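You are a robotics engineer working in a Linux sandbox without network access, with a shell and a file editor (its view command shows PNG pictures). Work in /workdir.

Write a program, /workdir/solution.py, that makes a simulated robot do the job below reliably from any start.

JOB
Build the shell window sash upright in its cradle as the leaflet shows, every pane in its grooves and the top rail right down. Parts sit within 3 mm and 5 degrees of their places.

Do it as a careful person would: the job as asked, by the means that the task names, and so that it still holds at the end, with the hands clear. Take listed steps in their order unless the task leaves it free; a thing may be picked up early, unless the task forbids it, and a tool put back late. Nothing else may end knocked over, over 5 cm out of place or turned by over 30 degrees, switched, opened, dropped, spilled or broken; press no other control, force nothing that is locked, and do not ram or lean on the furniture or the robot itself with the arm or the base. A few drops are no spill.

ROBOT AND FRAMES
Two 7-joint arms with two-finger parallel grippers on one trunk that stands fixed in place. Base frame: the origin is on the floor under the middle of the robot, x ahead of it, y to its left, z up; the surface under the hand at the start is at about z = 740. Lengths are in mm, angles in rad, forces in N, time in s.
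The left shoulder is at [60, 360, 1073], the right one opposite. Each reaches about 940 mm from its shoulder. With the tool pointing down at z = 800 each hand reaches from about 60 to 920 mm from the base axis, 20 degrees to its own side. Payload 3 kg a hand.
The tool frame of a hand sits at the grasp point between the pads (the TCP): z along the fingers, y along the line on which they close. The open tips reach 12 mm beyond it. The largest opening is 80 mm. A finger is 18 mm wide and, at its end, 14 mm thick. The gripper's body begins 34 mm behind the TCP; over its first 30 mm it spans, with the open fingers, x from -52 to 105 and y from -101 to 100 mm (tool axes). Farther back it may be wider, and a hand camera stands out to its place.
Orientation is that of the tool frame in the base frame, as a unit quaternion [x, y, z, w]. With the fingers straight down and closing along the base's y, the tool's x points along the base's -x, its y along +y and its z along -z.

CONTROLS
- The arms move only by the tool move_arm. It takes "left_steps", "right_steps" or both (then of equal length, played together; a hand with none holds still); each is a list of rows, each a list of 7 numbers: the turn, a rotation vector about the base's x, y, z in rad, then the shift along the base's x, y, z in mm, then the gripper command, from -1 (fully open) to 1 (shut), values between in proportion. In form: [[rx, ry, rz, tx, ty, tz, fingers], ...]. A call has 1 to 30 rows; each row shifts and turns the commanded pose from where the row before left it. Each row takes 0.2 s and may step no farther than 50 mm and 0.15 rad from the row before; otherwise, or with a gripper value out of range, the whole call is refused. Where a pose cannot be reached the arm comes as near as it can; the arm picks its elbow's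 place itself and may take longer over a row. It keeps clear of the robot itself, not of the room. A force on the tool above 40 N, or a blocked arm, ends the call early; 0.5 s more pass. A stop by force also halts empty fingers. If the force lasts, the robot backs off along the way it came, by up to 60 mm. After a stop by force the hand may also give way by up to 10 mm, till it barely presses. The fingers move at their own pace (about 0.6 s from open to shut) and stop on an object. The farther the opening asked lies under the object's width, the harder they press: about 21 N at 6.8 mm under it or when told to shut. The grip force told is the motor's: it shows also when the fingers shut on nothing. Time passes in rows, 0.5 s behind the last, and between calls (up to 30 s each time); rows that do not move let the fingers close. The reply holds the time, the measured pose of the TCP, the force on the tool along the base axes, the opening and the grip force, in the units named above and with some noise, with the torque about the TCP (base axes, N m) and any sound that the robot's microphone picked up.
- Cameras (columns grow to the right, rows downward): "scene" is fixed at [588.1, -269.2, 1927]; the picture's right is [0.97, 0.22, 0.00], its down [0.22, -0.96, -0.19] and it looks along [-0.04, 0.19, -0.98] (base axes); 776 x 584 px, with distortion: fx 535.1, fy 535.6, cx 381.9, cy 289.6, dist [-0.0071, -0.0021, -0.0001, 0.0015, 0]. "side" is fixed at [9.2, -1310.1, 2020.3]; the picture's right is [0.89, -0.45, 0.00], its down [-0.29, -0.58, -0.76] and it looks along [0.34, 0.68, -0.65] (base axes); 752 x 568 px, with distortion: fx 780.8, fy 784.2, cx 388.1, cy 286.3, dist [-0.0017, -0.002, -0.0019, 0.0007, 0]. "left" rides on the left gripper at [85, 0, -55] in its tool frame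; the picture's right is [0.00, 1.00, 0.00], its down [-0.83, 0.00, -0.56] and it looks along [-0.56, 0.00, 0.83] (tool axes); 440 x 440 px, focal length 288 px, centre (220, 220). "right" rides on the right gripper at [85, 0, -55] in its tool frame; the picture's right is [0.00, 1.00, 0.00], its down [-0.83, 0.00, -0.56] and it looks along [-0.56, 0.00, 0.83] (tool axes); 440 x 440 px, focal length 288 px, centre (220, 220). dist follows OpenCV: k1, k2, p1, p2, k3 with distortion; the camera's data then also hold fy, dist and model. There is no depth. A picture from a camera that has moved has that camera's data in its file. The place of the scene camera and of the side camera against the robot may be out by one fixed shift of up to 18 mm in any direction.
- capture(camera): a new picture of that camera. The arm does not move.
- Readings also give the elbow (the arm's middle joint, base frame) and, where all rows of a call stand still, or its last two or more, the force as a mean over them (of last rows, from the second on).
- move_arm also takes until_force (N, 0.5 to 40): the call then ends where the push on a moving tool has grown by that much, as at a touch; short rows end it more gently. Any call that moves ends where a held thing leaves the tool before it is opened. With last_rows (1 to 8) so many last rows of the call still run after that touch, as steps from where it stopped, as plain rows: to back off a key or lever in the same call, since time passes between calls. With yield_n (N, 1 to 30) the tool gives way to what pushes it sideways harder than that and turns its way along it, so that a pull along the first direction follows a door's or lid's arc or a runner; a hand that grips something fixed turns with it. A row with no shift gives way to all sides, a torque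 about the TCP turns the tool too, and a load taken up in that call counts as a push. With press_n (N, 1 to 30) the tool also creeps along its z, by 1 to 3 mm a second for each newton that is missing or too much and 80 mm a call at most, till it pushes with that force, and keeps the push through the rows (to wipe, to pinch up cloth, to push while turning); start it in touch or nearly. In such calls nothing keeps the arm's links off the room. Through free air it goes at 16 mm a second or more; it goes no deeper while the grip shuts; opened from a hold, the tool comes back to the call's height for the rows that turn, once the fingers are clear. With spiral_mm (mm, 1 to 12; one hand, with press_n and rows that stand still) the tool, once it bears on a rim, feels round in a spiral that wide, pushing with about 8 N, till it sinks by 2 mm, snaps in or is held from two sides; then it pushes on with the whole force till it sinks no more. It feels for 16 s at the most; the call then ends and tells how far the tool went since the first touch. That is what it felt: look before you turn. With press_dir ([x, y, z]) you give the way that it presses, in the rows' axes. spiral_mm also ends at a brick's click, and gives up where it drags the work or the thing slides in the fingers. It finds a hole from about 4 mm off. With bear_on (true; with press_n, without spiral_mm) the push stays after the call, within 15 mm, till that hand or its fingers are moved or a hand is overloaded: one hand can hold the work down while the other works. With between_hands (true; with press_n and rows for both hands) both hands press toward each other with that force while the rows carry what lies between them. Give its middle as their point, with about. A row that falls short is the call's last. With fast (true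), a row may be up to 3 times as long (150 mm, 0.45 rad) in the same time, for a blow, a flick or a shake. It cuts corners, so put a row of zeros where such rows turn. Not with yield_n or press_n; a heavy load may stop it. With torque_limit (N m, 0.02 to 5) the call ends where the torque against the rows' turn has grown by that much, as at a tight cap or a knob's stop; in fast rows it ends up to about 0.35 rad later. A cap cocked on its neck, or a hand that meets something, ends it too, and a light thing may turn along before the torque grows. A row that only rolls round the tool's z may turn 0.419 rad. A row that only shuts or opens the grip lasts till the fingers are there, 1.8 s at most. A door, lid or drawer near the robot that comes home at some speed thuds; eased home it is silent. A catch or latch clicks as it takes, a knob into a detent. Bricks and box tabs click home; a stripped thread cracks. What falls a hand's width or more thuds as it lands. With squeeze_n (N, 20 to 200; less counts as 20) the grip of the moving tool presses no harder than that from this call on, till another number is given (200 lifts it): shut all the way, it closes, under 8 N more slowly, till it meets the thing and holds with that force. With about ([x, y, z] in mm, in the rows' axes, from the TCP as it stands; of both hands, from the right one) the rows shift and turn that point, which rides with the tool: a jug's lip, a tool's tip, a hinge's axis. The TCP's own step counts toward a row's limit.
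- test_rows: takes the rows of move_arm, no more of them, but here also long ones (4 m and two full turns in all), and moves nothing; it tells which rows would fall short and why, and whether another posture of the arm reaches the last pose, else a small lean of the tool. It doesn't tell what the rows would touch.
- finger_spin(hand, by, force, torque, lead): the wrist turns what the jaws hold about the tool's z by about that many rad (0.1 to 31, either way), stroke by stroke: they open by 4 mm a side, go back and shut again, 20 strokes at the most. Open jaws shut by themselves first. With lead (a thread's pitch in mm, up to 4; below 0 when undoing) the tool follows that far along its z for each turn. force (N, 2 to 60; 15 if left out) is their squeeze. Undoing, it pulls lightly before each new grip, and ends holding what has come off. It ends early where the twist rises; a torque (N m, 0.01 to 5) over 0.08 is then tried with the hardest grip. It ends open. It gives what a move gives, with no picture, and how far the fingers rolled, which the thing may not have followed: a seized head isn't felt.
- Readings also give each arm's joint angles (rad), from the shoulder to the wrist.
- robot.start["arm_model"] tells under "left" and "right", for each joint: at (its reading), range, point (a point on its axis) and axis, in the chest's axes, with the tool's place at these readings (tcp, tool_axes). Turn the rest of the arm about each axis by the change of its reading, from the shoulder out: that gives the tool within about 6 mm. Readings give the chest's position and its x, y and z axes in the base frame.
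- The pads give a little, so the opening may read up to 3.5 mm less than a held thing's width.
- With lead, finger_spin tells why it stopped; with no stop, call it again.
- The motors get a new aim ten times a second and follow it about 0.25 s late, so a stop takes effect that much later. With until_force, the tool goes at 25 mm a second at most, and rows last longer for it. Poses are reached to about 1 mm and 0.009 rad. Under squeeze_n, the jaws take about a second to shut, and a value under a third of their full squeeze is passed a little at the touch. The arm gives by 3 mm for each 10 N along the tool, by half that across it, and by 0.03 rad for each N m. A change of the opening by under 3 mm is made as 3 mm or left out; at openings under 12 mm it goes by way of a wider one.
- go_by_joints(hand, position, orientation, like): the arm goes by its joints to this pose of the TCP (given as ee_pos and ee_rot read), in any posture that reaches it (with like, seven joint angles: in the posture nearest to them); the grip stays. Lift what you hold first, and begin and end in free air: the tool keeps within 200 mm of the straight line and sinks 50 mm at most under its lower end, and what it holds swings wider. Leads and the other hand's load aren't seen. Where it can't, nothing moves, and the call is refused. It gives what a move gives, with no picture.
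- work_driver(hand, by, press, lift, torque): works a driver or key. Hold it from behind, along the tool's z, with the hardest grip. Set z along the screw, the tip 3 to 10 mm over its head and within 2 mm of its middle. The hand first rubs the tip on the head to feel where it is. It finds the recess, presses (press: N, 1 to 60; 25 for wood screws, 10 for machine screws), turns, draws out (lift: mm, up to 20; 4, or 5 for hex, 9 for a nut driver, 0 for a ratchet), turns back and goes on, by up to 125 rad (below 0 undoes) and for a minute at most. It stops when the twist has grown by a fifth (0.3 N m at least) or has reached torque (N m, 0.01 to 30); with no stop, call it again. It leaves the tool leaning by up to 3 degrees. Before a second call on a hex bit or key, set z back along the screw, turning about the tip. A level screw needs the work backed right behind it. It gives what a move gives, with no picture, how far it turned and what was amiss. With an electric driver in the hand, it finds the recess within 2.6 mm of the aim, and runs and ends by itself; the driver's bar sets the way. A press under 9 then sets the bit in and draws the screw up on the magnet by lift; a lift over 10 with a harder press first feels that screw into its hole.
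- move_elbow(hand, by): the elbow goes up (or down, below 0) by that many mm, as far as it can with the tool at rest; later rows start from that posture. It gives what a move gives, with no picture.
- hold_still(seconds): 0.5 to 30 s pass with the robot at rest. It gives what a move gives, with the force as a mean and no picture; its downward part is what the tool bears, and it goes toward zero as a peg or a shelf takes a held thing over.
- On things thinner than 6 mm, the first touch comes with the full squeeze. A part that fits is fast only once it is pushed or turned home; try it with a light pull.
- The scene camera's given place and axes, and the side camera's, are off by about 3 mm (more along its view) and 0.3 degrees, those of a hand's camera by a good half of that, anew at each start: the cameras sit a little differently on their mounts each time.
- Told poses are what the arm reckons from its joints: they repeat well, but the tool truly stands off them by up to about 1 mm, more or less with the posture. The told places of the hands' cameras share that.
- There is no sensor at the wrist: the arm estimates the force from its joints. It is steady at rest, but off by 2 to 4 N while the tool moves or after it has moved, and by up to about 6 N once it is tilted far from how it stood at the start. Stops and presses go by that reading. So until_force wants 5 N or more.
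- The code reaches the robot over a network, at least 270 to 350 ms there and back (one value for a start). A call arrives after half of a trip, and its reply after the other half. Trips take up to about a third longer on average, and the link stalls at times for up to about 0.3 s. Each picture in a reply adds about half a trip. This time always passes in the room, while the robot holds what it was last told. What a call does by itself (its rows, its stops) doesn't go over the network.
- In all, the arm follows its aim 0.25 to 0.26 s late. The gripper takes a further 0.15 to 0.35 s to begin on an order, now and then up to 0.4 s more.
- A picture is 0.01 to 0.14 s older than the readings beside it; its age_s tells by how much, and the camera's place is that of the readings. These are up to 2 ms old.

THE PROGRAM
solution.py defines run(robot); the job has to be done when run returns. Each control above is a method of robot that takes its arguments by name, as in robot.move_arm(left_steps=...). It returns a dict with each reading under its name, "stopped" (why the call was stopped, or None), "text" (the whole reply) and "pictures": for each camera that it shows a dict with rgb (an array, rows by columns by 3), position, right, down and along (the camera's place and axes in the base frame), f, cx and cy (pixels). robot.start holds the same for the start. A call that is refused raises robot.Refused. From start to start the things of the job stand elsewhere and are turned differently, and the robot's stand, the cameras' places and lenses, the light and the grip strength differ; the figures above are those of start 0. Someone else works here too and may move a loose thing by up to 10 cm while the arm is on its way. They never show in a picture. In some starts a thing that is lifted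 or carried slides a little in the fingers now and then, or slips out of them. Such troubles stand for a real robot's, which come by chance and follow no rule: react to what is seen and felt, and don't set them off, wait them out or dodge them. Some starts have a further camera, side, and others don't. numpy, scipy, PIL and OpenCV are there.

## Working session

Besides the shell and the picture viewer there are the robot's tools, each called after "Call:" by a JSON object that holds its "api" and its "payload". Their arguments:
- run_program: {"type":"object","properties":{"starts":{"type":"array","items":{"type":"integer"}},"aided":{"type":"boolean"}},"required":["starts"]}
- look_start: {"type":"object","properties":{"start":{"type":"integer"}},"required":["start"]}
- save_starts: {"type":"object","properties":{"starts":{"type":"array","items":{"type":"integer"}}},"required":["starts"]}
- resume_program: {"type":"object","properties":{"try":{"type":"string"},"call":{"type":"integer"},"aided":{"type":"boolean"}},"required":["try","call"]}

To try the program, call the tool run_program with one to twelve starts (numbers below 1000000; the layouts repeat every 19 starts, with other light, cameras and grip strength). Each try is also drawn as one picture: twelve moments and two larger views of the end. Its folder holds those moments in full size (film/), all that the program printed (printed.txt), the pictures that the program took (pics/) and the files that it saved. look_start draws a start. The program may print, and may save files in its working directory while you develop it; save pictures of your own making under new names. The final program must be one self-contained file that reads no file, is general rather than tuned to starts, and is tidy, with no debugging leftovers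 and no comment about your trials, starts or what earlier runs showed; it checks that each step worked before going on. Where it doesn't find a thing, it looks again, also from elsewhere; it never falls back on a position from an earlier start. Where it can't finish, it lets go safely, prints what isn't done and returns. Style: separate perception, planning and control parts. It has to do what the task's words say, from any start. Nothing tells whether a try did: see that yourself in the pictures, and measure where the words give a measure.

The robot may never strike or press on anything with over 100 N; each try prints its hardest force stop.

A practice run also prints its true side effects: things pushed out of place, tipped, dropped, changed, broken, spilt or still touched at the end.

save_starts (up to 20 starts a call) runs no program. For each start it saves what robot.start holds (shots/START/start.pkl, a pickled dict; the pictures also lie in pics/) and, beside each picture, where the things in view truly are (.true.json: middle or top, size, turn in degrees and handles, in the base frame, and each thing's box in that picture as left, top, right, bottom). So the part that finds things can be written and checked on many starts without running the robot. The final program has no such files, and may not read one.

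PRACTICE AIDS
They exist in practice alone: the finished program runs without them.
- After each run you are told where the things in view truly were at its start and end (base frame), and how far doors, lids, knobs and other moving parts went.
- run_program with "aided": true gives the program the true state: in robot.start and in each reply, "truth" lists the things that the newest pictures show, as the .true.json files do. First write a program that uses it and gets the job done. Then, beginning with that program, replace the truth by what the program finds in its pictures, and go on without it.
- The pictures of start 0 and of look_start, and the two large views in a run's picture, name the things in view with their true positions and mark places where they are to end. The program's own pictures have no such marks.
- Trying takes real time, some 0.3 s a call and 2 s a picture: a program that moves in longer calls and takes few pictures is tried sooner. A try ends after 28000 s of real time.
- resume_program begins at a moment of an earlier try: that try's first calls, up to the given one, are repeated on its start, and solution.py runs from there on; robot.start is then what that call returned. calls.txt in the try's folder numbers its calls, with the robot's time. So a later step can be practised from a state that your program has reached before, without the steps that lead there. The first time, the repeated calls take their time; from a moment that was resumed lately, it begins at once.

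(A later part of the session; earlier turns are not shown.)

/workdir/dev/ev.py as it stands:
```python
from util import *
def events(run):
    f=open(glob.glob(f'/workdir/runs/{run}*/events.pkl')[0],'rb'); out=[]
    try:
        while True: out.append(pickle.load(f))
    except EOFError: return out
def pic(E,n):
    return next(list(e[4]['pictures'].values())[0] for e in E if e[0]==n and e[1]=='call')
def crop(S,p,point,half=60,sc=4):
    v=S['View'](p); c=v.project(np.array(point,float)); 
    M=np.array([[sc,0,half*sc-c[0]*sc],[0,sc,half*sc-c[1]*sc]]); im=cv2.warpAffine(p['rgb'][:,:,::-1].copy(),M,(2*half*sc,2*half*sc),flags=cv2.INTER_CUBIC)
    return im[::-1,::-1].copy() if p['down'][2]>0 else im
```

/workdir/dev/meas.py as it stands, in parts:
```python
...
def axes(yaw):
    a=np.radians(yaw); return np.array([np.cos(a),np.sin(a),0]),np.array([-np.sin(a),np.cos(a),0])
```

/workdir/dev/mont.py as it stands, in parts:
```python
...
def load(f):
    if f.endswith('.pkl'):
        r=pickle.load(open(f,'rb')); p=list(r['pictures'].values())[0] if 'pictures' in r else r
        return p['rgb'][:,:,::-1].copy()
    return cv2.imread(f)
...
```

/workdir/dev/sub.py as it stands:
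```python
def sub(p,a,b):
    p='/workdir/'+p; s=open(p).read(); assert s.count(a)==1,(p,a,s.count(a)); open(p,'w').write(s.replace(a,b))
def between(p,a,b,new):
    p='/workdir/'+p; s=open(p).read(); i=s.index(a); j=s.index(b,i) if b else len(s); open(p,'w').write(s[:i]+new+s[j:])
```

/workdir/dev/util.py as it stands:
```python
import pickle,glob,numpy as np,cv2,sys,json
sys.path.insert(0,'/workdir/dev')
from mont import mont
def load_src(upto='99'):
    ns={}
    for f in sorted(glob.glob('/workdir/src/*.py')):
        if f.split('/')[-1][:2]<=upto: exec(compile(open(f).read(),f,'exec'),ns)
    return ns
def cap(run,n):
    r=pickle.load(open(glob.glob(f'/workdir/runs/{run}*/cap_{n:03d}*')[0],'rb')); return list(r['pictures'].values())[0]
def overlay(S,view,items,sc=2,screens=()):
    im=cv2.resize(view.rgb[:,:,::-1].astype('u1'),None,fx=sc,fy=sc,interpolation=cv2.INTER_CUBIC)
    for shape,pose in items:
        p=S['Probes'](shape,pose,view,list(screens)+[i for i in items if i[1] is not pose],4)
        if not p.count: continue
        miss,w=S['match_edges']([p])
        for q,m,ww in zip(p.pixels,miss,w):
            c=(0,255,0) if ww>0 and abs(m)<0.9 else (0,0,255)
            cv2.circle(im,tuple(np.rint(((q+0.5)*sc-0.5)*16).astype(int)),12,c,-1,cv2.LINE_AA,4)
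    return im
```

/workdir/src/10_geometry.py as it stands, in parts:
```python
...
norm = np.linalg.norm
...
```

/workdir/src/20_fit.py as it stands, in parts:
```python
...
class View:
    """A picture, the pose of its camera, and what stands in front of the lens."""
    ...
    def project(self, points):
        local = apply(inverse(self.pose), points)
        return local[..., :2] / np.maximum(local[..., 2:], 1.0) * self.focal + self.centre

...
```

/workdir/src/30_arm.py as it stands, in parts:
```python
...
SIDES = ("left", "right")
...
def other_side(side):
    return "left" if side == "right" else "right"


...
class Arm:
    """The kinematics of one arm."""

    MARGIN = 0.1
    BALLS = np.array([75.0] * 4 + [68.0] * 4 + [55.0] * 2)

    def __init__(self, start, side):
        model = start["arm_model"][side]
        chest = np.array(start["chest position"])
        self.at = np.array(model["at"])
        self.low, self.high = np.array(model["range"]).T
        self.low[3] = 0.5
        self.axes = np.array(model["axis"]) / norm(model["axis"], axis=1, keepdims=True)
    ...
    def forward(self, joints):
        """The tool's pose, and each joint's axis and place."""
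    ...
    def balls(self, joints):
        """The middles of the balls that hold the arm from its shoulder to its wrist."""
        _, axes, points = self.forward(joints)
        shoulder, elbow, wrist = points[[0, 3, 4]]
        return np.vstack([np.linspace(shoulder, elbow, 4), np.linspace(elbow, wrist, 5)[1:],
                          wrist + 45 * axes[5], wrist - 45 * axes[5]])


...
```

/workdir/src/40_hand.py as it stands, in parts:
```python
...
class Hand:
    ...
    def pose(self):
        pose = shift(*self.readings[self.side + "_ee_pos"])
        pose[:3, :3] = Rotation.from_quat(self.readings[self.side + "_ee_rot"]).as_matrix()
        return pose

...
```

Call:
{"api": "run_program", "payload": {"starts": [20,24,33,26]}}

```text
start 20: the program ran to its end; ended at 417 s after 152 calls; force stops 0; side effects: sash pane is still touched; picture: runs/009_start20/film.png
truly, at the start (base frame, mm): sash rail middle [516.0, -6.0, 754.0], turned -87.0 degrees; sash rail middle [744.0, -5.0, 754.0], turned -101.0 degrees; sash stile middle [415.0, -254.0, 753.0], turned 73.0 degrees; sash mullion middle [838.0, -102.0, 748.0], turned 94.0 degrees; sash mullion middle [724.0, -292.0, 748.0], turned -89.0 degrees; sash mullion middle [783.0, -360.0, 748.0], turned -78.0 degrees; sash stile middle [651.0, -313.0, 753.0], turned -91.0 degrees; shell pane middle [490.0, 442.0, 779.0], turned -77.0 degrees; shell pane middle [509.0, 356.0, 779.0], turned -77.0 degrees; shell pane middle [545.0, 454.0, 779.0], turned -77.0 degrees; shell pane middle [564.0, 368.0, 779.0], turned -77.0 degrees; shell pane middle [599.0, 466.0, 779.0], turned -77.0 degrees; shell pane middle [619.0, 381.0, 779.0], turned -77.0 degrees; shell pane middle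 [654.0, 479.0, 779.0], turned -77.0 degrees; shell pane middle [673.0, 393.0, 779.0], turned -77.0 degrees; short bar middle [844.0, 328.0, 747.0], turned 7.0 degrees
truly, at the end (base frame, mm): sash rail middle [516.0, -6.0, 754.0], turned -87.0 degrees; sash rail middle [633.0, 50.0, 769.0], turned -90.0 degrees; sash stile middle [633.0, -106.0, 849.0], turned -150.0 degrees; sash mullion middle [633.0, 50.0, 849.0], turned -38.0 degrees; sash mullion middle [633.0, 126.0, 849.0], turned -94.0 degrees; sash mullion middle [633.0, -26.0, 849.0], turned -38.0 degrees; sash stile middle [633.0, 207.0, 849.0], turned -80.0 degrees; shell pane middle [633.0, 165.0, 812.0], turned -90.0 degrees; shell pane middle [512.0, 356.0, 779.0], turned -77.0 degrees; shell pane middle [548.0, 454.0, 779.0], turned -77.0 degrees; shell pane middle [566.0, 368.0, 779.0], turned -77.0 degrees; shell pane middle [602.0, 467.0, 779.0], turned -77.0 degrees; shell pane middle [620.0, 381.0, 779.0], turned -77.0 degrees; shell pane middle [657.0, 479.0, 779.0], turned -77.0 degrees; shell pane middle [676.0, 393.0, 779.0], turned -77.0 degrees; short bar middle [844.0, 328.0, 747.0], turned 7.0 degrees
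the right arm was stopped: stopped in row 3 (right hand): the arm was blocked (forearm on something outside); the commanded pose is now the measured one
the right arm was stopped: stopped in row 19 (right hand): the arm was blocked; the commanded pose is now the measured one
the right arm was stopped: stopped in row 23 (right hand): the arm was blocked; the commanded pose is now the measured one
no clear route for the left hand
Not done: no clear route for the left hand

start 24: the program ran to its end; ended at 1144 s after 407 calls; force stops 0; side effects: none; picture: runs/009_start24/film.png
truly, at the start (base frame, mm): sash rail middle [504.0, -123.0, 754.0], turned -89.0 degrees; sash rail middle [675.0, -113.0, 754.0], turned -89.0 degrees; sash stile middle [430.0, -406.0, 753.0], turned -133.0 degrees; sash mullion middle [673.0, -533.0, 748.0], turned 94.0 degrees; sash mullion middle [854.0, -557.0, 748.0], turned 101.0 degrees; sash mullion middle [763.0, -440.0, 748.0], turned -87.0 degrees; sash stile middle [542.0, -470.0, 753.0], turned -87.0 degrees; shell pane middle [491.0, 291.0, 779.0], turned -122.0 degrees; shell pane middle [445.0, 216.0, 779.0], turned -122.0 degrees; shell pane middle [539.0, 261.0, 779.0], turned -122.0 degrees; shell pane middle [492.0, 187.0, 779.0], turned -122.0 degrees; shell pane middle [586.0, 232.0, 779.0], turned -122.0 degrees; shell pane middle [540.0, 157.0, 779.0], turned -122.0 degrees; shell pane middle [634.0, 202.0, 779.0], turned -122.0 degrees; shell pane middle [587.0, 127.0, 779.0], turned -122.0 degrees; short bar middle [755.0, 184.0, 747.0], turned 159.0 degrees
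truly, at the end (base frame, mm): sash rail middle [582.0, -150.0, 930.0], turned -90.0 degrees; sash rail middle [583.0, -151.0, 769.0], turned -90.0 degrees; sash stile middle [583.0, 7.0, 849.0], turned 66.0 degrees; sash mullion middle [583.0, -227.0, 849.0], turned 25.0 degrees; sash mullion middle [583.0, -151.0, 849.0], turned 53.0 degrees; sash mullion middle [583.0, -75.0, 849.0], turned -4.0 degrees; sash stile middle [582.0, -308.0, 849.0], turned -129.0 degrees; shell pane middle [583.0, -113.0, 812.0], turned -90.0 degrees; shell pane middle [583.0, -36.0, 812.0], turned -90.0 degrees; shell pane middle [583.0, -36.0, 885.0], turned 90.0 degrees; shell pane middle [582.0, -189.0, 812.0], turned 90.0 degrees; shell pane middle [582.0, -113.0, 885.0], turned 90.0 degrees; shell pane middle [583.0, -265.0, 812.0], turned -91.0 degrees; shell pane middle [582.0, -265.0, 885.0], turned -90.0 degrees; shell pane middle [583.0, -189.0, 885.0], turned 90.0 degrees; short bar middle [582.0, -112.0, 849.0], turned -90.0 degrees
the fingers met something on the way down at a rail
no clear route for the left hand
the fingers closed amiss at a stile

start 33: the program ran to its end; ended at 806 s after 430 calls; force stops 0; side effects: sash stile is still touched; picture: runs/009_start33/film.png
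truly, at the start (base frame, mm): sash rail middle [557.0, -63.0, 754.0], turned -95.0 degrees; sash rail middle [738.0, -83.0, 754.0], turned -91.0 degrees; sash stile middle [725.0, -436.0, 753.0], turned 87.0 degrees; sash mullion middle [867.0, -369.0, 748.0], turned 80.0 degrees; sash mullion middle [360.0, -237.0, 748.0], turned -90.0 degrees; sash mullion middle [800.0, -343.0, 748.0], turned -85.0 degrees; sash stile middle [534.0, -499.0, 753.0], turned 119.0 degrees; shell pane middle [556.0, 395.0, 779.0], turned -116.0 degrees; shell pane middle [517.0, 316.0, 779.0], turned -116.0 degrees; shell pane middle [607.0, 370.0, 779.0], turned -116.0 degrees; shell pane middle [567.0, 291.0, 779.0], turned -116.0 degrees; shell pane middle [657.0, 345.0, 779.0], turned -116.0 degrees; shell pane middle [618.0, 266.0, 779.0], turned -116.0 degrees; shell pane middle [707.0, 320.0, 779.0], turned -116.0 degrees; shell pane middle [668.0, 242.0, 779.0], turned -116.0 degrees; short bar middle [866.0, 264.0, 747.0], turned -140.0 degrees
truly, at the end (base frame, mm): sash rail middle [423.0, -49.0, 754.0], turned -90.0 degrees; sash rail middle [634.0, -22.0, 780.0], turned -90.0 degrees; sash stile middle [725.0, -446.0, 753.0], turned -93.0 degrees; sash mullion middle [842.0, -393.0, 748.0], turned 80.0 degrees; sash mullion middle [360.0, -237.0, 748.0], turned -90.0 degrees; sash mullion middle [800.0, -343.0, 748.0], turned -85.0 degrees; sash stile middle [525.0, -489.0, 753.0], turned 120.0 degrees; shell pane middle [556.0, 395.0, 779.0], turned -116.0 degrees; shell pane middle [517.0, 316.0, 779.0], turned -116.0 degrees; shell pane middle [607.0, 370.0, 779.0], turned -116.0 degrees; shell pane middle [567.0, 291.0, 779.0], turned -116.0 degrees;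 shell pane middle [657.0, 345.0, 779.0], turned -116.0 degrees; shell pane middle [618.0, 266.0, 779.0], turned -116.0 degrees; shell pane middle [707.0, 320.0, 779.0], turned -116.0 degrees; shell pane middle [668.0, 242.0, 779.0], turned -116.0 degrees; short bar middle [866.0, 264.0, 747.0], turned -140.0 degrees
the rail slipped out of the right hand
the stile 1 did not go in
the stile 1 did not go in
the stile 1 did not go in
the stile 1 did not go in
the stile 1 did not go in
the stile 1 did not go in
Not done: the stile slipped out of the right hand

start 26: the program ran to its end; ended at 1245 s after 449 calls; force stops 0; side effects: none; picture: runs/009_start26/film.png
truly, at the start (base frame, mm): sash rail middle [568.0, -96.0, 754.0], turned -87.0 degrees; sash rail middle [706.0, -90.0, 754.0], turned -87.0 degrees; sash stile middle [523.0, -434.0, 753.0], turned 103.0 degrees; sash mullion middle [709.0, -442.0, 748.0], turned -89.0 degrees; sash mullion middle [382.0, -314.0, 748.0], turned 90.0 degrees; sash mullion middle [818.0, -442.0, 748.0], turned -50.0 degrees; sash stile middle [607.0, -404.0, 753.0], turned 97.0 degrees; shell pane middle [558.0, 353.0, 779.0], turned -120.0 degrees; shell pane middle [515.0, 277.0, 779.0], turned -120.0 degrees; shell pane middle [607.0, 326.0, 779.0], turned -120.0 degrees; shell pane middle [563.0, 249.0, 779.0], turned -120.0 degrees; shell pane middle [655.0, 298.0, 779.0], turned -120.0 degrees; shell pane middle [612.0, 221.0, 779.0], turned -120.0 degrees; shell pane middle [704.0, 270.0, 779.0], turned -120.0 degrees; shell pane middle [660.0, 194.0, 779.0], turned -120.0 degrees; short bar middle [858.0, 157.0, 747.0], turned -78.0 degrees
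truly, at the end (base frame, mm): sash rail middle [633.0, -101.0, 769.0], turned -90.0 degrees; sash rail middle [633.0, -101.0, 930.0], turned -90.0 degrees; sash stile middle [633.0, 56.0, 850.0], turned -89.0 degrees; sash mullion middle [633.0, -25.0, 849.0], turned 172.0 degrees; sash mullion middle [633.0, -101.0, 849.0], turned -90.0 degrees; sash mullion middle [633.0, -177.0, 849.0], turned -4.0 degrees; sash stile middle [633.0, -258.0, 849.0], turned -91.0 degrees; shell pane middle [633.0, -62.0, 812.0], turned 90.0 degrees; shell pane middle [633.0, 14.0, 812.0], turned 90.0 degrees; shell pane middle [632.0, 13.0, 885.0], turned 90.0 degrees; shell pane middle [632.0, -139.0, 812.0], turned 89.0 degrees; shell pane middle [632.0, -62.0, 885.0], turned 90.0 degrees; shell pane middle [633.0, -215.0, 812.0], turned -90.0 degrees; shell pane middle [632.0, -215.0, 885.0], turned -90.0 degrees; shell pane middle [634.0, -138.0, 885.0], turned 90.0 degrees; short bar middle [632.0, -215.0, 849.0], turned -90.0 degrees
no clear route for the right hand
a mullion was not where it had been
```

```bash
cd /workdir && cat > dev/lg.sh <<'E'
#!/bin/bash
# lg.sh RUN FROM TO [all]
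f=$(ls -d /workdir/runs/*$1)/log.txt
if [ -n "$4" ]; then cat $f; else grep -v " fit align_view\| fit height_by\| watch \| fit fit " $f; fi | awk -F'[][ ]' -v a=$2 -v b=$3 '!/^\[/ || ($2>=a && $2<=b)' | cut -c1-${W:-175}
E
chmod +x dev/lg.sh; dev/lg.sh 009_start20 128 160; echo; dev/lg.sh 009_start33 1 60
```

```text
[128 t346] move_arm {'until_force': 12} hardest press of base, trunk or arm so far: 33 N
[128 t346]  feel 12 [0.4 0.5 0.1] [-0.   0.1 -0.1] F [-1.9, -1.0, 1.5]
[129 t348] move_arm {} hardest press of base, trunk or arm so far: 33 N
[130 t349] move_arm {} hardest press of base, trunk or arm so far: 33 N
[131 t349]  height mullion 3 -0.3
[131 t349] == lower pane 1 left from [491.7 442.2 779. ] tilt 0 cost 17.6 lift 70.0 open 26 cpu 22 wall 332
[132 t356] move_arm {} hardest press of base, trunk or arm so far: 33 N
[133 t359] move_arm {} hardest press of base, trunk or arm so far: 33 N
[134 t359]  fit look_closer pane v1 0.98/44 [ 0.4 -0.1  0. ] [-0.3  1.3 -0.1] 
[135 t361] move_arm {} hardest press of base, trunk or arm so far: 33 N
[136 t364] move_arm {'until_force': 9} hardest press of base, trunk or arm so far: 33 N
[136 t364]  feel 9 [-0.4 -0.2  0.2] [ 0.2 -0.3  0. ] F [-0.2, -0.3, 1.0]
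[137 t365] move_arm {} hardest press of base, trunk or arm so far: 33 N
[137 t365]  fingers 1.3 34.4
[138 t370] move_arm {} hardest press of base, trunk or arm so far: 33 N
[139 t377] move_arm {} hardest press of base, trunk or arm so far: 33 N
[142 t385] move_arm {'until_force': 12} hardest press of base, trunk or arm so far: 33 N
[142 t385]  feel 12 [ 0.1 -0.2 -0. ] [ 0.1  0.  -0.1] F [0.3, -0.8, 1.5]
[143 t386] move_arm {} hardest press of base, trunk or arm so far: 33 N
[144 t388] move_arm {} hardest press of base, trunk or arm so far: 33 N
[145 t388]  height lower pane 1 0.0
[145 t388] == lower pane 2 left from [511.3 356.4 779. ] tilt 0 cost 17.6 lift 70.0 open 26 cpu 24 wall 370
[146 t396] move_arm {} hardest press of base, trunk or arm so far: 33 N
[147 t405] move_arm {} hardest press of base, trunk or arm so far: 33 N
[148 t410] move_arm {} hardest press of base, trunk or arm so far: 33 N
[149 t410]  fit look_closer pane v1 1.00/55 [0.8 0.2 0. ] [-0.1  0.3 -0.1] 
[150 t413] move_arm {} hardest press of base, trunk or arm so far: 33 N
[151 t416] move_arm {'until_force': 9} hardest press of base, trunk or arm so far: 33 N
[151 t416]  feel 9 [ 0.3 -0.1  0.6] [-0.1  0.1 -0.4] F [-0.8, -1.0, 0.0]
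[152 t417] move_arm {} hardest press of base, trunk or arm so far: 33 N
[152 t417]  fingers 1.3 34.0
[152 t417] SETBACK no clear route for the left hand
[152 t417] end wall 399

[15 t25] stock leaflet[877. -33. 740.] cradle[633. -50. 740.] rack[613. 319. 740.] rail[739. -82. 755.] rail[558. -63. 754.] stile[ 534. -499.  753.] stile[ 726. -436.  753.] 
[15 t25] == bottom rail right from [738.7 -82.2 754.6] tilt 0 cost 3.3 lift 0.0 open 52 cpu 10 wall 32
[17 t40]  fit look_closer rail v1 0.96/542 [-0.2 -1.1  0.5] [-0.  -0.   0.2] 
[19 t44]  feel 9 [ 0.4  0.3 -0.4] [ 0.1 -0.1 -0.1] F [0.3, 3.3, 0.4]
[20 t46]  fingers 26.0 21.0
[21 t49] move_arm {} stopped in row 7 (right hand): the held thing left the tool; the commanded pose is now the measured one
[24 t56]  fit look_closer rail v1 1.00/512 [-0.2  0.4  0.1] [0.  0.  0.1] 
[24 t56]  fit look_closer stile v1 0.00/0 [0. 0. 0.] [0. 0. 0.] 
[24 t56]  fit look_closer stile v1 0.85/20 [ 0.1  0.3 -0. ] [-0.   0.  -0.1] 
[24 t56]  fit look_closer mullion v1 0.86/49 [ 2.4  0.3 -0.1] [ 0.  -0.   0.1] 
[24 t56]  fit look_closer mullion v1 0.00/0 [0. 0. 0.] [0. 0. 0.] 
[24 t56]  fit look_closer mullion v1 0.95/38 [-0. -0.  0.] [-0.  -0.   0.3] 
[24 t56]  fit look_closer bar v1 0.93/87 [0.1 0.3 0. ] [-0.  -0.  -0.1] 
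[24 t56]  fit look_closer bar v1 0.69/103 [ 1.6 -0.2  0. ] [-0.   0.   1.9] 
[24 t56]  fit look_closer bar v1 0.87/70 [0.  0.7 0. ] [ 0.  -0.   0.4] 
[24 t56]  fit look_closer bar v1 0.00/0 [0. 0. 0.] [0. 0. 0.] 
[24 t56] stock leaflet[877. -33. 740.] cradle[633. -50. 740.] rack[613. 319. 740.] rail[558. -63. 755.] stile[ 534. -499.  753.] stile[ 726. -436.  753.] mullion[ 362. -235.  
[24 t56] == bottom rail right from [771.1 -89.9 754. ] tilt 0 cost 7.6 lift 0.0 open 52 cpu 12 wall 49
[26 t63]  fit look_closer rail v1 0.84/550 [-0.6 -0.5  0.7] [-0.  -0.   0.1] 
[28 t67]  feel 9 [ 0.2 -0.3  0.5] [ 0.1  0.2 -0. ] F [-0.5, 1.8, 0.9]
[29 t69]  fingers 25.8 20.9
[34 t82] move_arm {'until_force': 12} stopped in row 11 (right hand): the force on the tool changed by as much as was asked; the commanded pose now 
[34 t82]  feel 12 [ 0.5 -0.2  9.9] [0.1 0.2 0.2] F [-1.3, 0.0, 0.9]
[39 t88]  height bottom rail 17.5
[39 t88] PRESS bottom rail 17.52193210419921
[43 t99] move_arm {'until_force': 20} stopped in row 6 (left hand): the force on the tool changed by as much as was asked; the commanded pose now li
[43 t99]  feel 20 [-0.1  0.3 24. ] [0.3 0.  0. ] F [0.3, 0.5, 0.9]
[49 t116] move_arm {'until_force': 20} stopped in row 8 (right hand): the force on the tool changed by as much as was asked; the commanded pose now l
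[49 t116]  feel 20 [ 0.4  0.5 10. ] [ 0.  -0.1 -0.1] F [0.3, 2.4, 0.7]
[53 t123] move_arm {'until_force': 20} stopped in row 7 (right hand): the force on the tool changed by as much as was asked; the commanded pose now l
[53 t123]  feel 20 [-0.2 -0.  19.3] [ 0.5 -0.1  0.3] F [-0.1, -0.6, 1.6]
[59 t134]  height bottom rail 18.2
[59 t134] PRESS bottom rail 18.153928640127333
```

View /workdir/runs/009_start20/film.png

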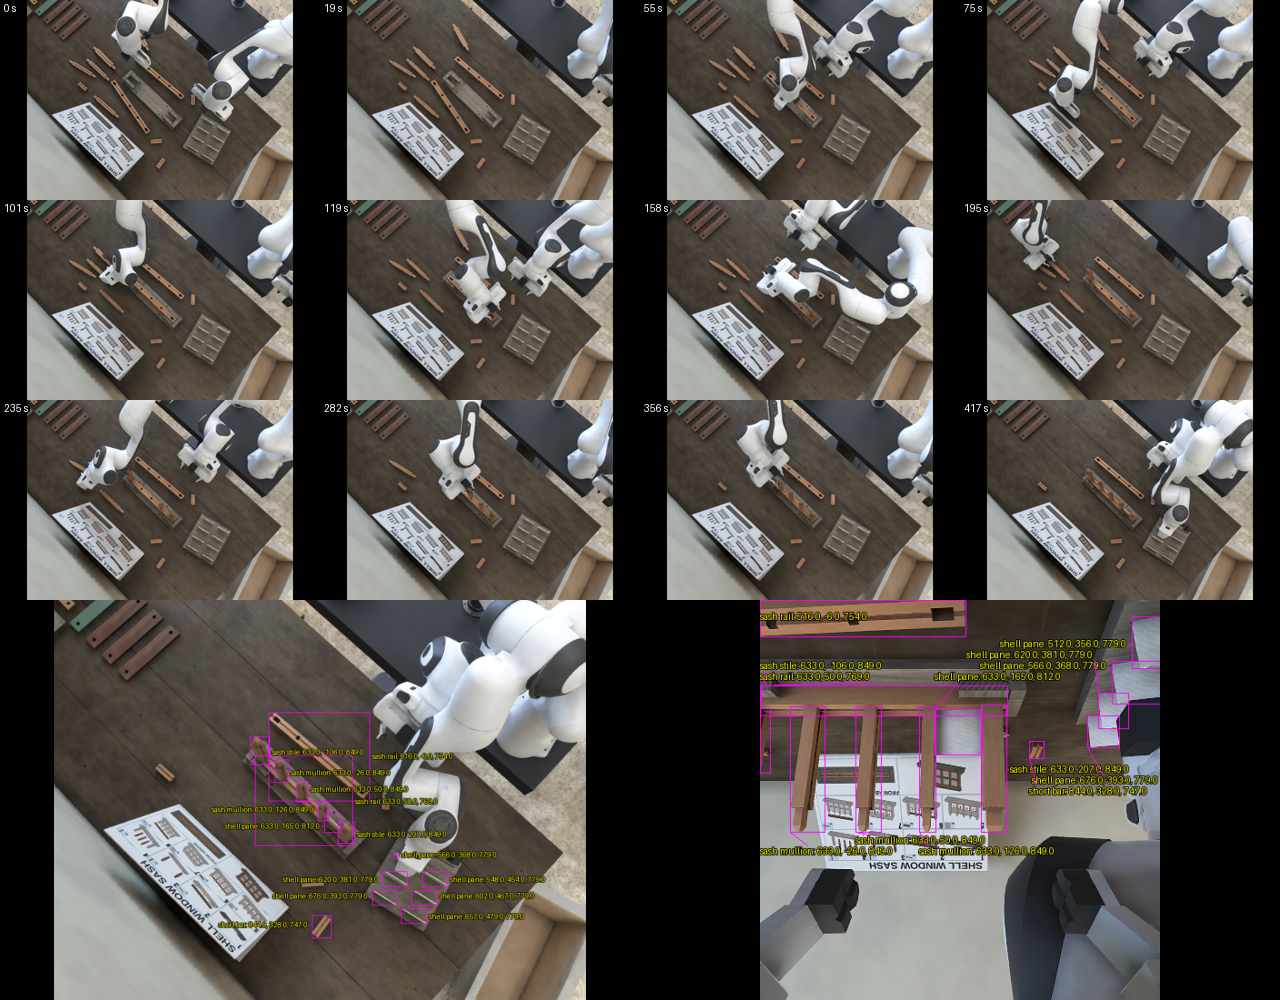

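```bash
cd /workdir && sed -i 's/| awk/| grep -v "} hardest press\\|fit look_closer.*0.00\/0" | awk/' dev/lg.sh; dev/lg.sh 009_start20 30 125 | grep -v "fingers\|feel 9\|look_closer" ; for s in 24 26; do echo; grep -B3 -A1 SETBACK runs/009_start$s/log.txt | cut -c1-200; done
```

```text
[34 t75] move_arm {'until_force': 7} stopped in row 5 (right hand): the force on the tool changed by as much as was asked; the commanded pose now l
[34 t75]  feel 7 [1.  0.3 6.5] [ 0.1 -0.3  0.2] F [1.9, -1.2, -1.3]
[40 t88] stock leaflet[875.  23. 740.] cradle[634.  50. 740.] rack[583. 418. 740.] rail[516.  -6. 754.] stile[ 650. -313.  753.] mullion[ 723. -292.  748.] mullion[ 783. -360.
[40 t88] == stile 1 right from [ 650.3 -313.2  753.1] tilt 45 cost 0.6 lift 0.0 open 52 cpu 14 wall 74
[50 t116]  feel 12 [0.3 0.2 1.6] [-0.1 -0.1  0. ] F [-3.9, 1.8, 3.3]
[53 t119]  height stile 1 -0.1
[53 t119] == stile 2 left from [ 414.9 -254.3  752.9] tilt 33 cost 6.4 lift 0.0 open 52 cpu 16 wall 100
[66 t162]  feel 12 [0.9 0.2 1.8] [ 0.1  0.1 -0.1] F [1.8, -0.7, 6.1]
[69 t165]  height stile 2 0.2
[69 t165] == mullion 1 right from [ 723.5 -292.1  748. ] tilt 45 cost 4.7 lift 0.0 open 34 cpu 17 wall 136
[86 t226]  feel 12 [ 0.  -0.2  1.2] [ 0.1  0.1 -0.2] F [-2.4, 0.2, 3.3]
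[89 t229]  height mullion 1 -0.0
[89 t229] == mullion 2 right from [ 782.7 -360.   747.9] tilt 45 cost 0.1 lift 0.0 open 46 cpu 18 wall 202
[90 t235] move_arm {} the right forearm leant on something, up to 19 N
[92 t237] move_arm {} the right forearm leant on something, up to 47 N|hardest press of base, trunk or arm so far: 33 N|stopped in row 3 (right hand): the arm was blocked (for
[93 t242] move_arm {} the right forearm leant on something, up to 8 N|hardest press of base, trunk or arm so far: 33 N
[94 t247] move_arm {} the right forearm leant on something, up to 7 N|hardest press of base, trunk or arm so far: 33 N
[95 t247] stock leaflet[875.  23. 740.] cradle[634.  50. 740.] rack[583. 418. 740.] rail[516.  -6. 754.] mullion[ 783. -360.  748.] mullion[ 796. -103.  748.] bar[ 852. -282. 
[95 t247] == mullion 2 right from [ 783.  -360.   748.2] tilt 45 cost 5.1 lift 0.0 open 46 cpu 19 wall 220
[96 t252] move_arm {} the right forearm leant on something, up to 26 N|hardest press of base, trunk or arm so far: 33 N|stopped in row 19 (right hand): the arm was blocked; th
[97 t257] move_arm {} the right forearm leant on something, up to 6 N|hardest press of base, trunk or arm so far: 33 N
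[98 t257] stock leaflet[875.  23. 740.] cradle[634.  50. 740.] rack[583. 418. 740.] rail[516.  -6. 754.] mullion[ 783. -360.  748.] mullion[ 796. -102.  748.] bar[ 852. -282. 
[98 t257] == mullion 2 right from [ 796.1 -102.4  747.8] tilt 45 cost 5.3 lift 0.0 open 46 cpu 20 wall 228
[109 t291]  feel 12 [ 0.4 -0.   1.1] [ 0.3  0.2 -0. ] F [-1.1, 2.8, 3.8]
[112 t294]  height mullion 2 0.1
[112 t294] == mullion 3 right from [ 782.9 -360.1  748.2] tilt 45 cost 13.6 lift 10.0 open 46 cpu 21 wall 274
[113 t300] move_arm {} the right forearm leant on something, up to 24 N|hardest press of base, trunk or arm so far: 33 N|stopped in row 23 (right hand): the arm was blocked; t
[114 t306] move_arm {} the right forearm leant on something, up to 7 N|hardest press of base, trunk or arm so far: 33 N
[115 t310] move_arm {} the right forearm leant on something, up to 4 N|hardest press of base, trunk or arm so far: 33 N
[116 t310] stock leaflet[875.  23. 740.] cradle[634.  50. 740.] rack[583. 418. 740.] rail[516.  -6. 754.] mullion[ 783. -360.  748.] bar[ 852. -282.  747.] bar[779. 232. 747.]
[116 t310] == mullion 3 right from [ 782.9 -359.9  748.2] tilt 45 cost 18.6 lift 10.0 open 46 cpu 21 wall 295
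```

```bash
cd /workdir && for s in 24 26; do echo; grep -A1 SETBACK runs/009_start$s/log.txt | cut -c1-200; grep -c "leant" runs/009_start$s/log.txt; done; ls runs/009_start24/; cd dev; cat > k1.py <<'E'
from ev import *
S=load_src(); globals().update(S); E=events(sys.argv[1])
np.set_printoptions(precision=0,suppress=True,linewidth=220)
for e in E:
    if e[1]=='call' and int(sys.argv[2])<=e[0]<=int(sys.argv[3]):
        r=e[4]; k=e[3]
        side='left' if 'left_steps' in k or k.get('hand')=='left' or k.get('camera')=='left' else 'right'
        R=Rotation.from_quat(r[side+'_ee_rot']).as_matrix()
        print(e[0],e[2],side,len(k.get(side+'_steps',[])),np.array(r[side+'_ee_pos']),R[:,2]*100,np.degrees(r[side+'_joint angles']),'elbow',np.array(r[side+'_elbow']),'other',np.array(r[other_side(side)+'_ee_pos']),[l for l in r['text'].split('\n') if 'leant' in l or 'stopped' in l])
E
python k1.py 009_start20 87 98; python k1.py 009_start20 113 115
```

```text
0

0
calls.txt
events.pkl
film
film.png
log.txt
pics
printed.txt
solution.py
87 move_arm right 1 [634. 118. 907.] [  0.  71. -71.] [  21.   40.   18.   95.   55.   32. -101.] elbow [ 296. -242. 1265.] other [434. 126. 955.] []
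88 move_arm right 3 [634. 118. 977.] [  0.  71. -71.] [ 21.  33.  17.  96.  51.  36. -94.] elbow [ 273. -251. 1296.] other [434. 127. 955.] []
113 move_arm right 23 [ 770. -299.  862.] [ 15. -69. -71.] [ 38.  52. -32.  86. -25.  54. -69.] elbow [ 317. -215. 1213.] other [433.  50. 955.] ['the right forearm leant on something, up to 24 N', 'stopped in row 23 (right hand): the arm was blocked; the commanded pose is now the measured one']
114 move_arm left 22 [ 259.  520. 1080.] [  -1.   -0. -100.] [-41. -58.   2. 164.   2.  75. -40.] elbow [-105.  209. 1311.] other [ 770. -298.  862.] ['the right forearm leant on something, up to 7 N']
115 move_arm right 19 [ 698. -360. 1088.] [-24.  -0. -97.] [ 28.  30. -38.  78.  16.  92. -10.] elbow [ 273. -303. 1314.] other [ 259.  520. 1080.] ['the right forearm leant on something, up to 4 N']Traceback (most recent call last):
  File "/workdir/dev/k1.py", line 8, in <module>
    R=Rotation.from_quat(r[side+'_ee_rot']).as_matrix()
                         ~^^^^^^^^^^^^^^^^
KeyError: 'left_ee_rot'
```

```bash
cd /workdir && wc runs/009_start2[46]/log.txt; ls -la runs/009_start24/; tail -3 runs/009_start24/log.txt | cut -c1-200; cd dev; python - <<'E'
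from sub import *
sub('dev/k1.py',"        R=Rot","        if side+'_ee_rot' not in r: continue\n        R=Rot")
sub('dev/k1.py',"'elbow',np.array(r[side+'_elbow']),","list(r['pictures']),'elbow',np.array(r[side+'_elbow']),")
E
python k1.py 009_start20 89 98; grep -n "leant" ../runs/009_start20/calls.txt | head -3
```

```text
  359  5234 27430 runs/009_start24/log.txt
  384  5514 29024 runs/009_start26/log.txt
  743 10748 56454 total
total 60892
drwxr-xr-x  4 agent agent     4096 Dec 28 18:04 .
drwxr-xr-x 30 agent agent     4096 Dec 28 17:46 ..
-rw-r--r--  1 agent agent     8385 Jan  1  1970 calls.txt
-rw-r--r--  1 agent agent 60676849 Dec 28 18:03 events.pkl
drwxr-xr-x  2 agent agent     4096 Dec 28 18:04 film
-rw-r--r--  1 agent agent  1500645 Jan  1  1970 film.png
-rw-r--r--  1 agent agent    27430 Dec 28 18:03 log.txt
drwxr-xr-x  2 agent agent    12288 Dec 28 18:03 pics
-rw-r--r--  1 agent agent      121 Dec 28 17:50 printed.txt
-rw-r--r--  1 agent agent    91899 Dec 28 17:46 solution.py
[405 t1133]  fit height_by_edges rail v1 0.86/380 [ 0.   0.1 -0. ] [0. 0. 0.] 
[405 t1133]  height top rail 0.1
[407 t1143] end wall 1044
90 move_arm right 21 [ 771. -306.  834.] [ 15. -69. -70.] [ 34.  54. -28.  85. -30.  52. -66.] [] elbow [ 327. -224. 1202.] other [433. 126. 956.] ['the right forearm leant on something, up to 19 N']
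92 move_arm right 3 [ 774. -311.  819.] [ 15. -69. -70.] [ 34.  56. -28.  84. -30.  52. -65.] [] elbow [ 333. -225. 1192.] other [434. 127. 955.] ['the right forearm leant on something, up to 47 N', 'stopped in row 3 (right hand): the arm was blocked (forearm on something outside); the commanded pose is now the measured one']
93 move_arm left 20 [ 259.  520. 1081.] [  -0.   -1. -100.] [-39. -58.   0. 163.   0.  75. -39.] [] elbow [-114.  220. 1311.] other [ 774. -311.  819.] ['the right forearm leant on something, up to 8 N']
94 move_arm right 19 [ 698. -358. 1089.] [-24.  -0. -97.] [ 25.  29. -33.  78.  13.  92.  -8.] [] elbow [ 273. -312. 1316.] other [ 260.  520. 1081.] ['the right forearm leant on something, up to 7 N']
96 move_arm right 19 [ 771. -304.  849.] [ 11. -68. -72.] [ 33.  52. -26.  83. -28.  57. -65.] [] elbow [ 328. -229. 1207.] other [ 259.  520. 1081.] ['the right forearm leant on something, up to 26 N', 'stopped in row 19 (right hand): the arm was blocked; the commanded pose is now the measured one']
97 move_arm right 19 [ 697. -360. 1088.] [-24.   0. -97.] [ 24.  29. -32.  78.  13.  91.  -8.] [] elbow [ 272. -313. 1317.] other [ 260.  520. 1081.] ['the right forearm leant on something, up to 6 N']
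```

```bash
cd /workdir/dev; cat > k2.py <<'E'
from ev import *
S=load_src(); globals().update(S); E=events('009_start20')
np.set_printoptions(precision=0,suppress=True,linewidth=220)
arm=Arm(E[0][2],'right')
for e in E:
    if e[1]=='call' and e[0] in(90,92,96,113):
        q=np.array(e[4]['right_joint angles']); tool,axes,pts=arm.forward(q)
        print(e[0],'elbow',pts[3],'wrist',pts[4],'j7',pts[6],'ax5',axes[4]*100,'ax6',axes[5]*100)
        tip=np.array([633,-106,943.]); d=tip-pts[4]; X=np.cross(axes[5],axes[4])
        print('   stile tip in forearm frame (along, j6 axis, third)',d@axes[4],d@axes[5],d@X, 'ballgap',(norm(arm.balls(q)-tip,axis=1)-Arm.BALLS).min())
E
python k2.py; grep -n "rail\|stile\|route" ../runs/009_start24/log.txt | grep -v "fit\|stock" | head -20 | cut -c1-150; ls ../runs/009_start20/film; cat ../runs/009_start24/printed.txt
```

```text
90 elbow [ 327. -224. 1202.] wrist [ 666. -204. 1004.] j7 [ 755. -237.  903.] ax5 [ 75.  -5. -66.] ax6 [-53.  54. -65.]
   stile tip in forearm frame (along, j6 axis, third) 10.752671675649902 109.99584879070068 -46.66329536525842 ballgap 25.730112135154315
92 elbow [ 333. -225. 1192.] wrist [ 669. -209.  989.] j7 [ 758. -241.  888.] ax5 [ 74.  -6. -66.] ax6 [-54.  54. -65.]
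   stile tip in forearm frame (along, j6 axis, third) -1.860084722086545 104.70860000737883 -54.64319882693624 ballgap 25.959791288008134
96 elbow [ 328. -229. 1207.] wrist [ 674. -199. 1023.] j7 [ 761. -235.  922.] ax5 [ 78.  -2. -63.] ax6 [-50.  59. -63.]
   stile tip in forearm frame (along, j6 axis, third) 17.250399408244764 126.15688548272954 -23.209245654010704 ballgap 31.152952800712214
113 elbow [ 317. -214. 1213.] wrist [ 663. -195. 1030.] j7 [ 755. -230.  932.] ax5 [ 78.  -5. -62.] ax6 [-48.  58. -66.]
   stile tip in forearm frame (along, j6 axis, third) 25.477379648967453 123.00080238139796 -23.678609193148752 ballgap 30.401338194440257
4:[15 t27] == bottom rail right from [ 674.  -113.6  753.8] tilt 0 cost 3.3 lift 0.0 open 52 cpu 9 wall 30
18:[28 t64]  height bottom rail 0.1
19:[28 t64] == aside rail to [336.7  94.8 754.3] right from [ 502.6 -123.3  754.3] tilt 0 cost 8.2 lift 0.0 open 52 cpu 19 wall 67
34:[36 t88] == aside rail to [336.7  94.8 754.8] left from [ 502.8 -122.8  754.8] tilt 0 cost 9.3 lift 0.0 open 52 cpu 29 wall 88
62:[66 t179] == stile 1 right from [ 429.1 -406.   753.1] tilt 39 cost 3.6 lift 0.0 open 52 cpu 40 wall 148
75:[79 t206]  height stile 1 -0.2
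76:[79 t206] == aside stile to [ 406.7 -465.2  753. ] right from [ 540.7 -469.4  753. ] tilt 0 cost 2.4 lift 0.0 open 52 cpu 42 wall 173
82:[89 t231] == stile 2 left from [ 406.7 -465.2  753. ] tilt 45 cost 2.6 lift 0.0 open 52 cpu 42 wall 189
93:[92 t246] == stile 2 left from [ 406.5 -465.5  753.1] tilt 45 cost 7.6 lift 0.0 open 52 cpu 47 wall 201
107:[108 t296] == aside stile to [ 406.7 -465.2  753.1] right from [ 328.  -460.   753.1] tilt 20 cost 9.0 lift 0.0 open 52 cpu 49 wall 229
113:[117 t319] == stile 2 left from [ 406.7 -465.2  753.1] tilt 45 cost 12.6 lift 0.0 open 52 cpu 49 wall 244
126:[133 t366]  height stile 2 0.5
345:[390 t1093] == top rail right from [336.7  94.8 754.8] tilt 0 cost 0.0 lift 0.0 open 52 cpu 78 wall 1002
358:[405 t1133]  height top rail 0.1
00_0s.png
01_19s.png
02_55s.png
03_75s.png
04_101s.png
05_119s.png
06_158s.png
07_195s.png
08_235s.png
09_282s.png
10_356s.png
11_417s.png
the fingers met something on the way down at a rail
no clear route for the left hand
the fingers closed amiss at a stile
```

```bash
cd /workdir/dev; python - <<'E'
from sub import *
p='src/30_arm.py'
sub(p,"    BALLS = np.array([75.0] * 4 + [68.0] * 4 + [55.0] * 2)","    BALLS = np.array([75.0] * 4 + [68.0] * 4 + [65.0] * 2 + [58.0] * 2 + [52.0] * 3)")
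sub(p,'''                          wrist + 45 * axes[5], wrist - 45 * axes[5]])''','''                          elbow + np.outer((-55, 55), axes[3]), wrist + np.outer((-15, 60), axes[5]),
                          wrist + np.array([(0, 90), (-70, 82), (-140, 60)]) @ axes[4:6]])''')
E
cat > k3.py <<'E'
from ev import *
S=load_src(); globals().update(S)
ims=[]
for s,cam in((0,'side'),(0,'scene')):
    st=pickle.load(open(f'/workdir/shots/{s}/start.pkl','rb')); v=View(st['pictures'][cam]); im=cv2.resize(st['pictures'][cam]['rgb'][:,:,::-1].copy(),None,fx=2,fy=2)
    for h in SIDES:
        a=Arm(st,h); B=a.balls(np.array(st[h+'_joint angles']))
        for b,r in zip(B,Arm.BALLS):
            c=v.project(b); cv2.circle(im,tuple((c*2).astype(int)),int(2*r*v.focal[0]/((b-v.eye)@v.pose[:3,2])),(0,255,0),1)
    ims.append(im[:1130,:900])
cv2.imwrite('../v/a.png',np.hstack(ims))
E
python k3.py
```

```text
(no output)
```

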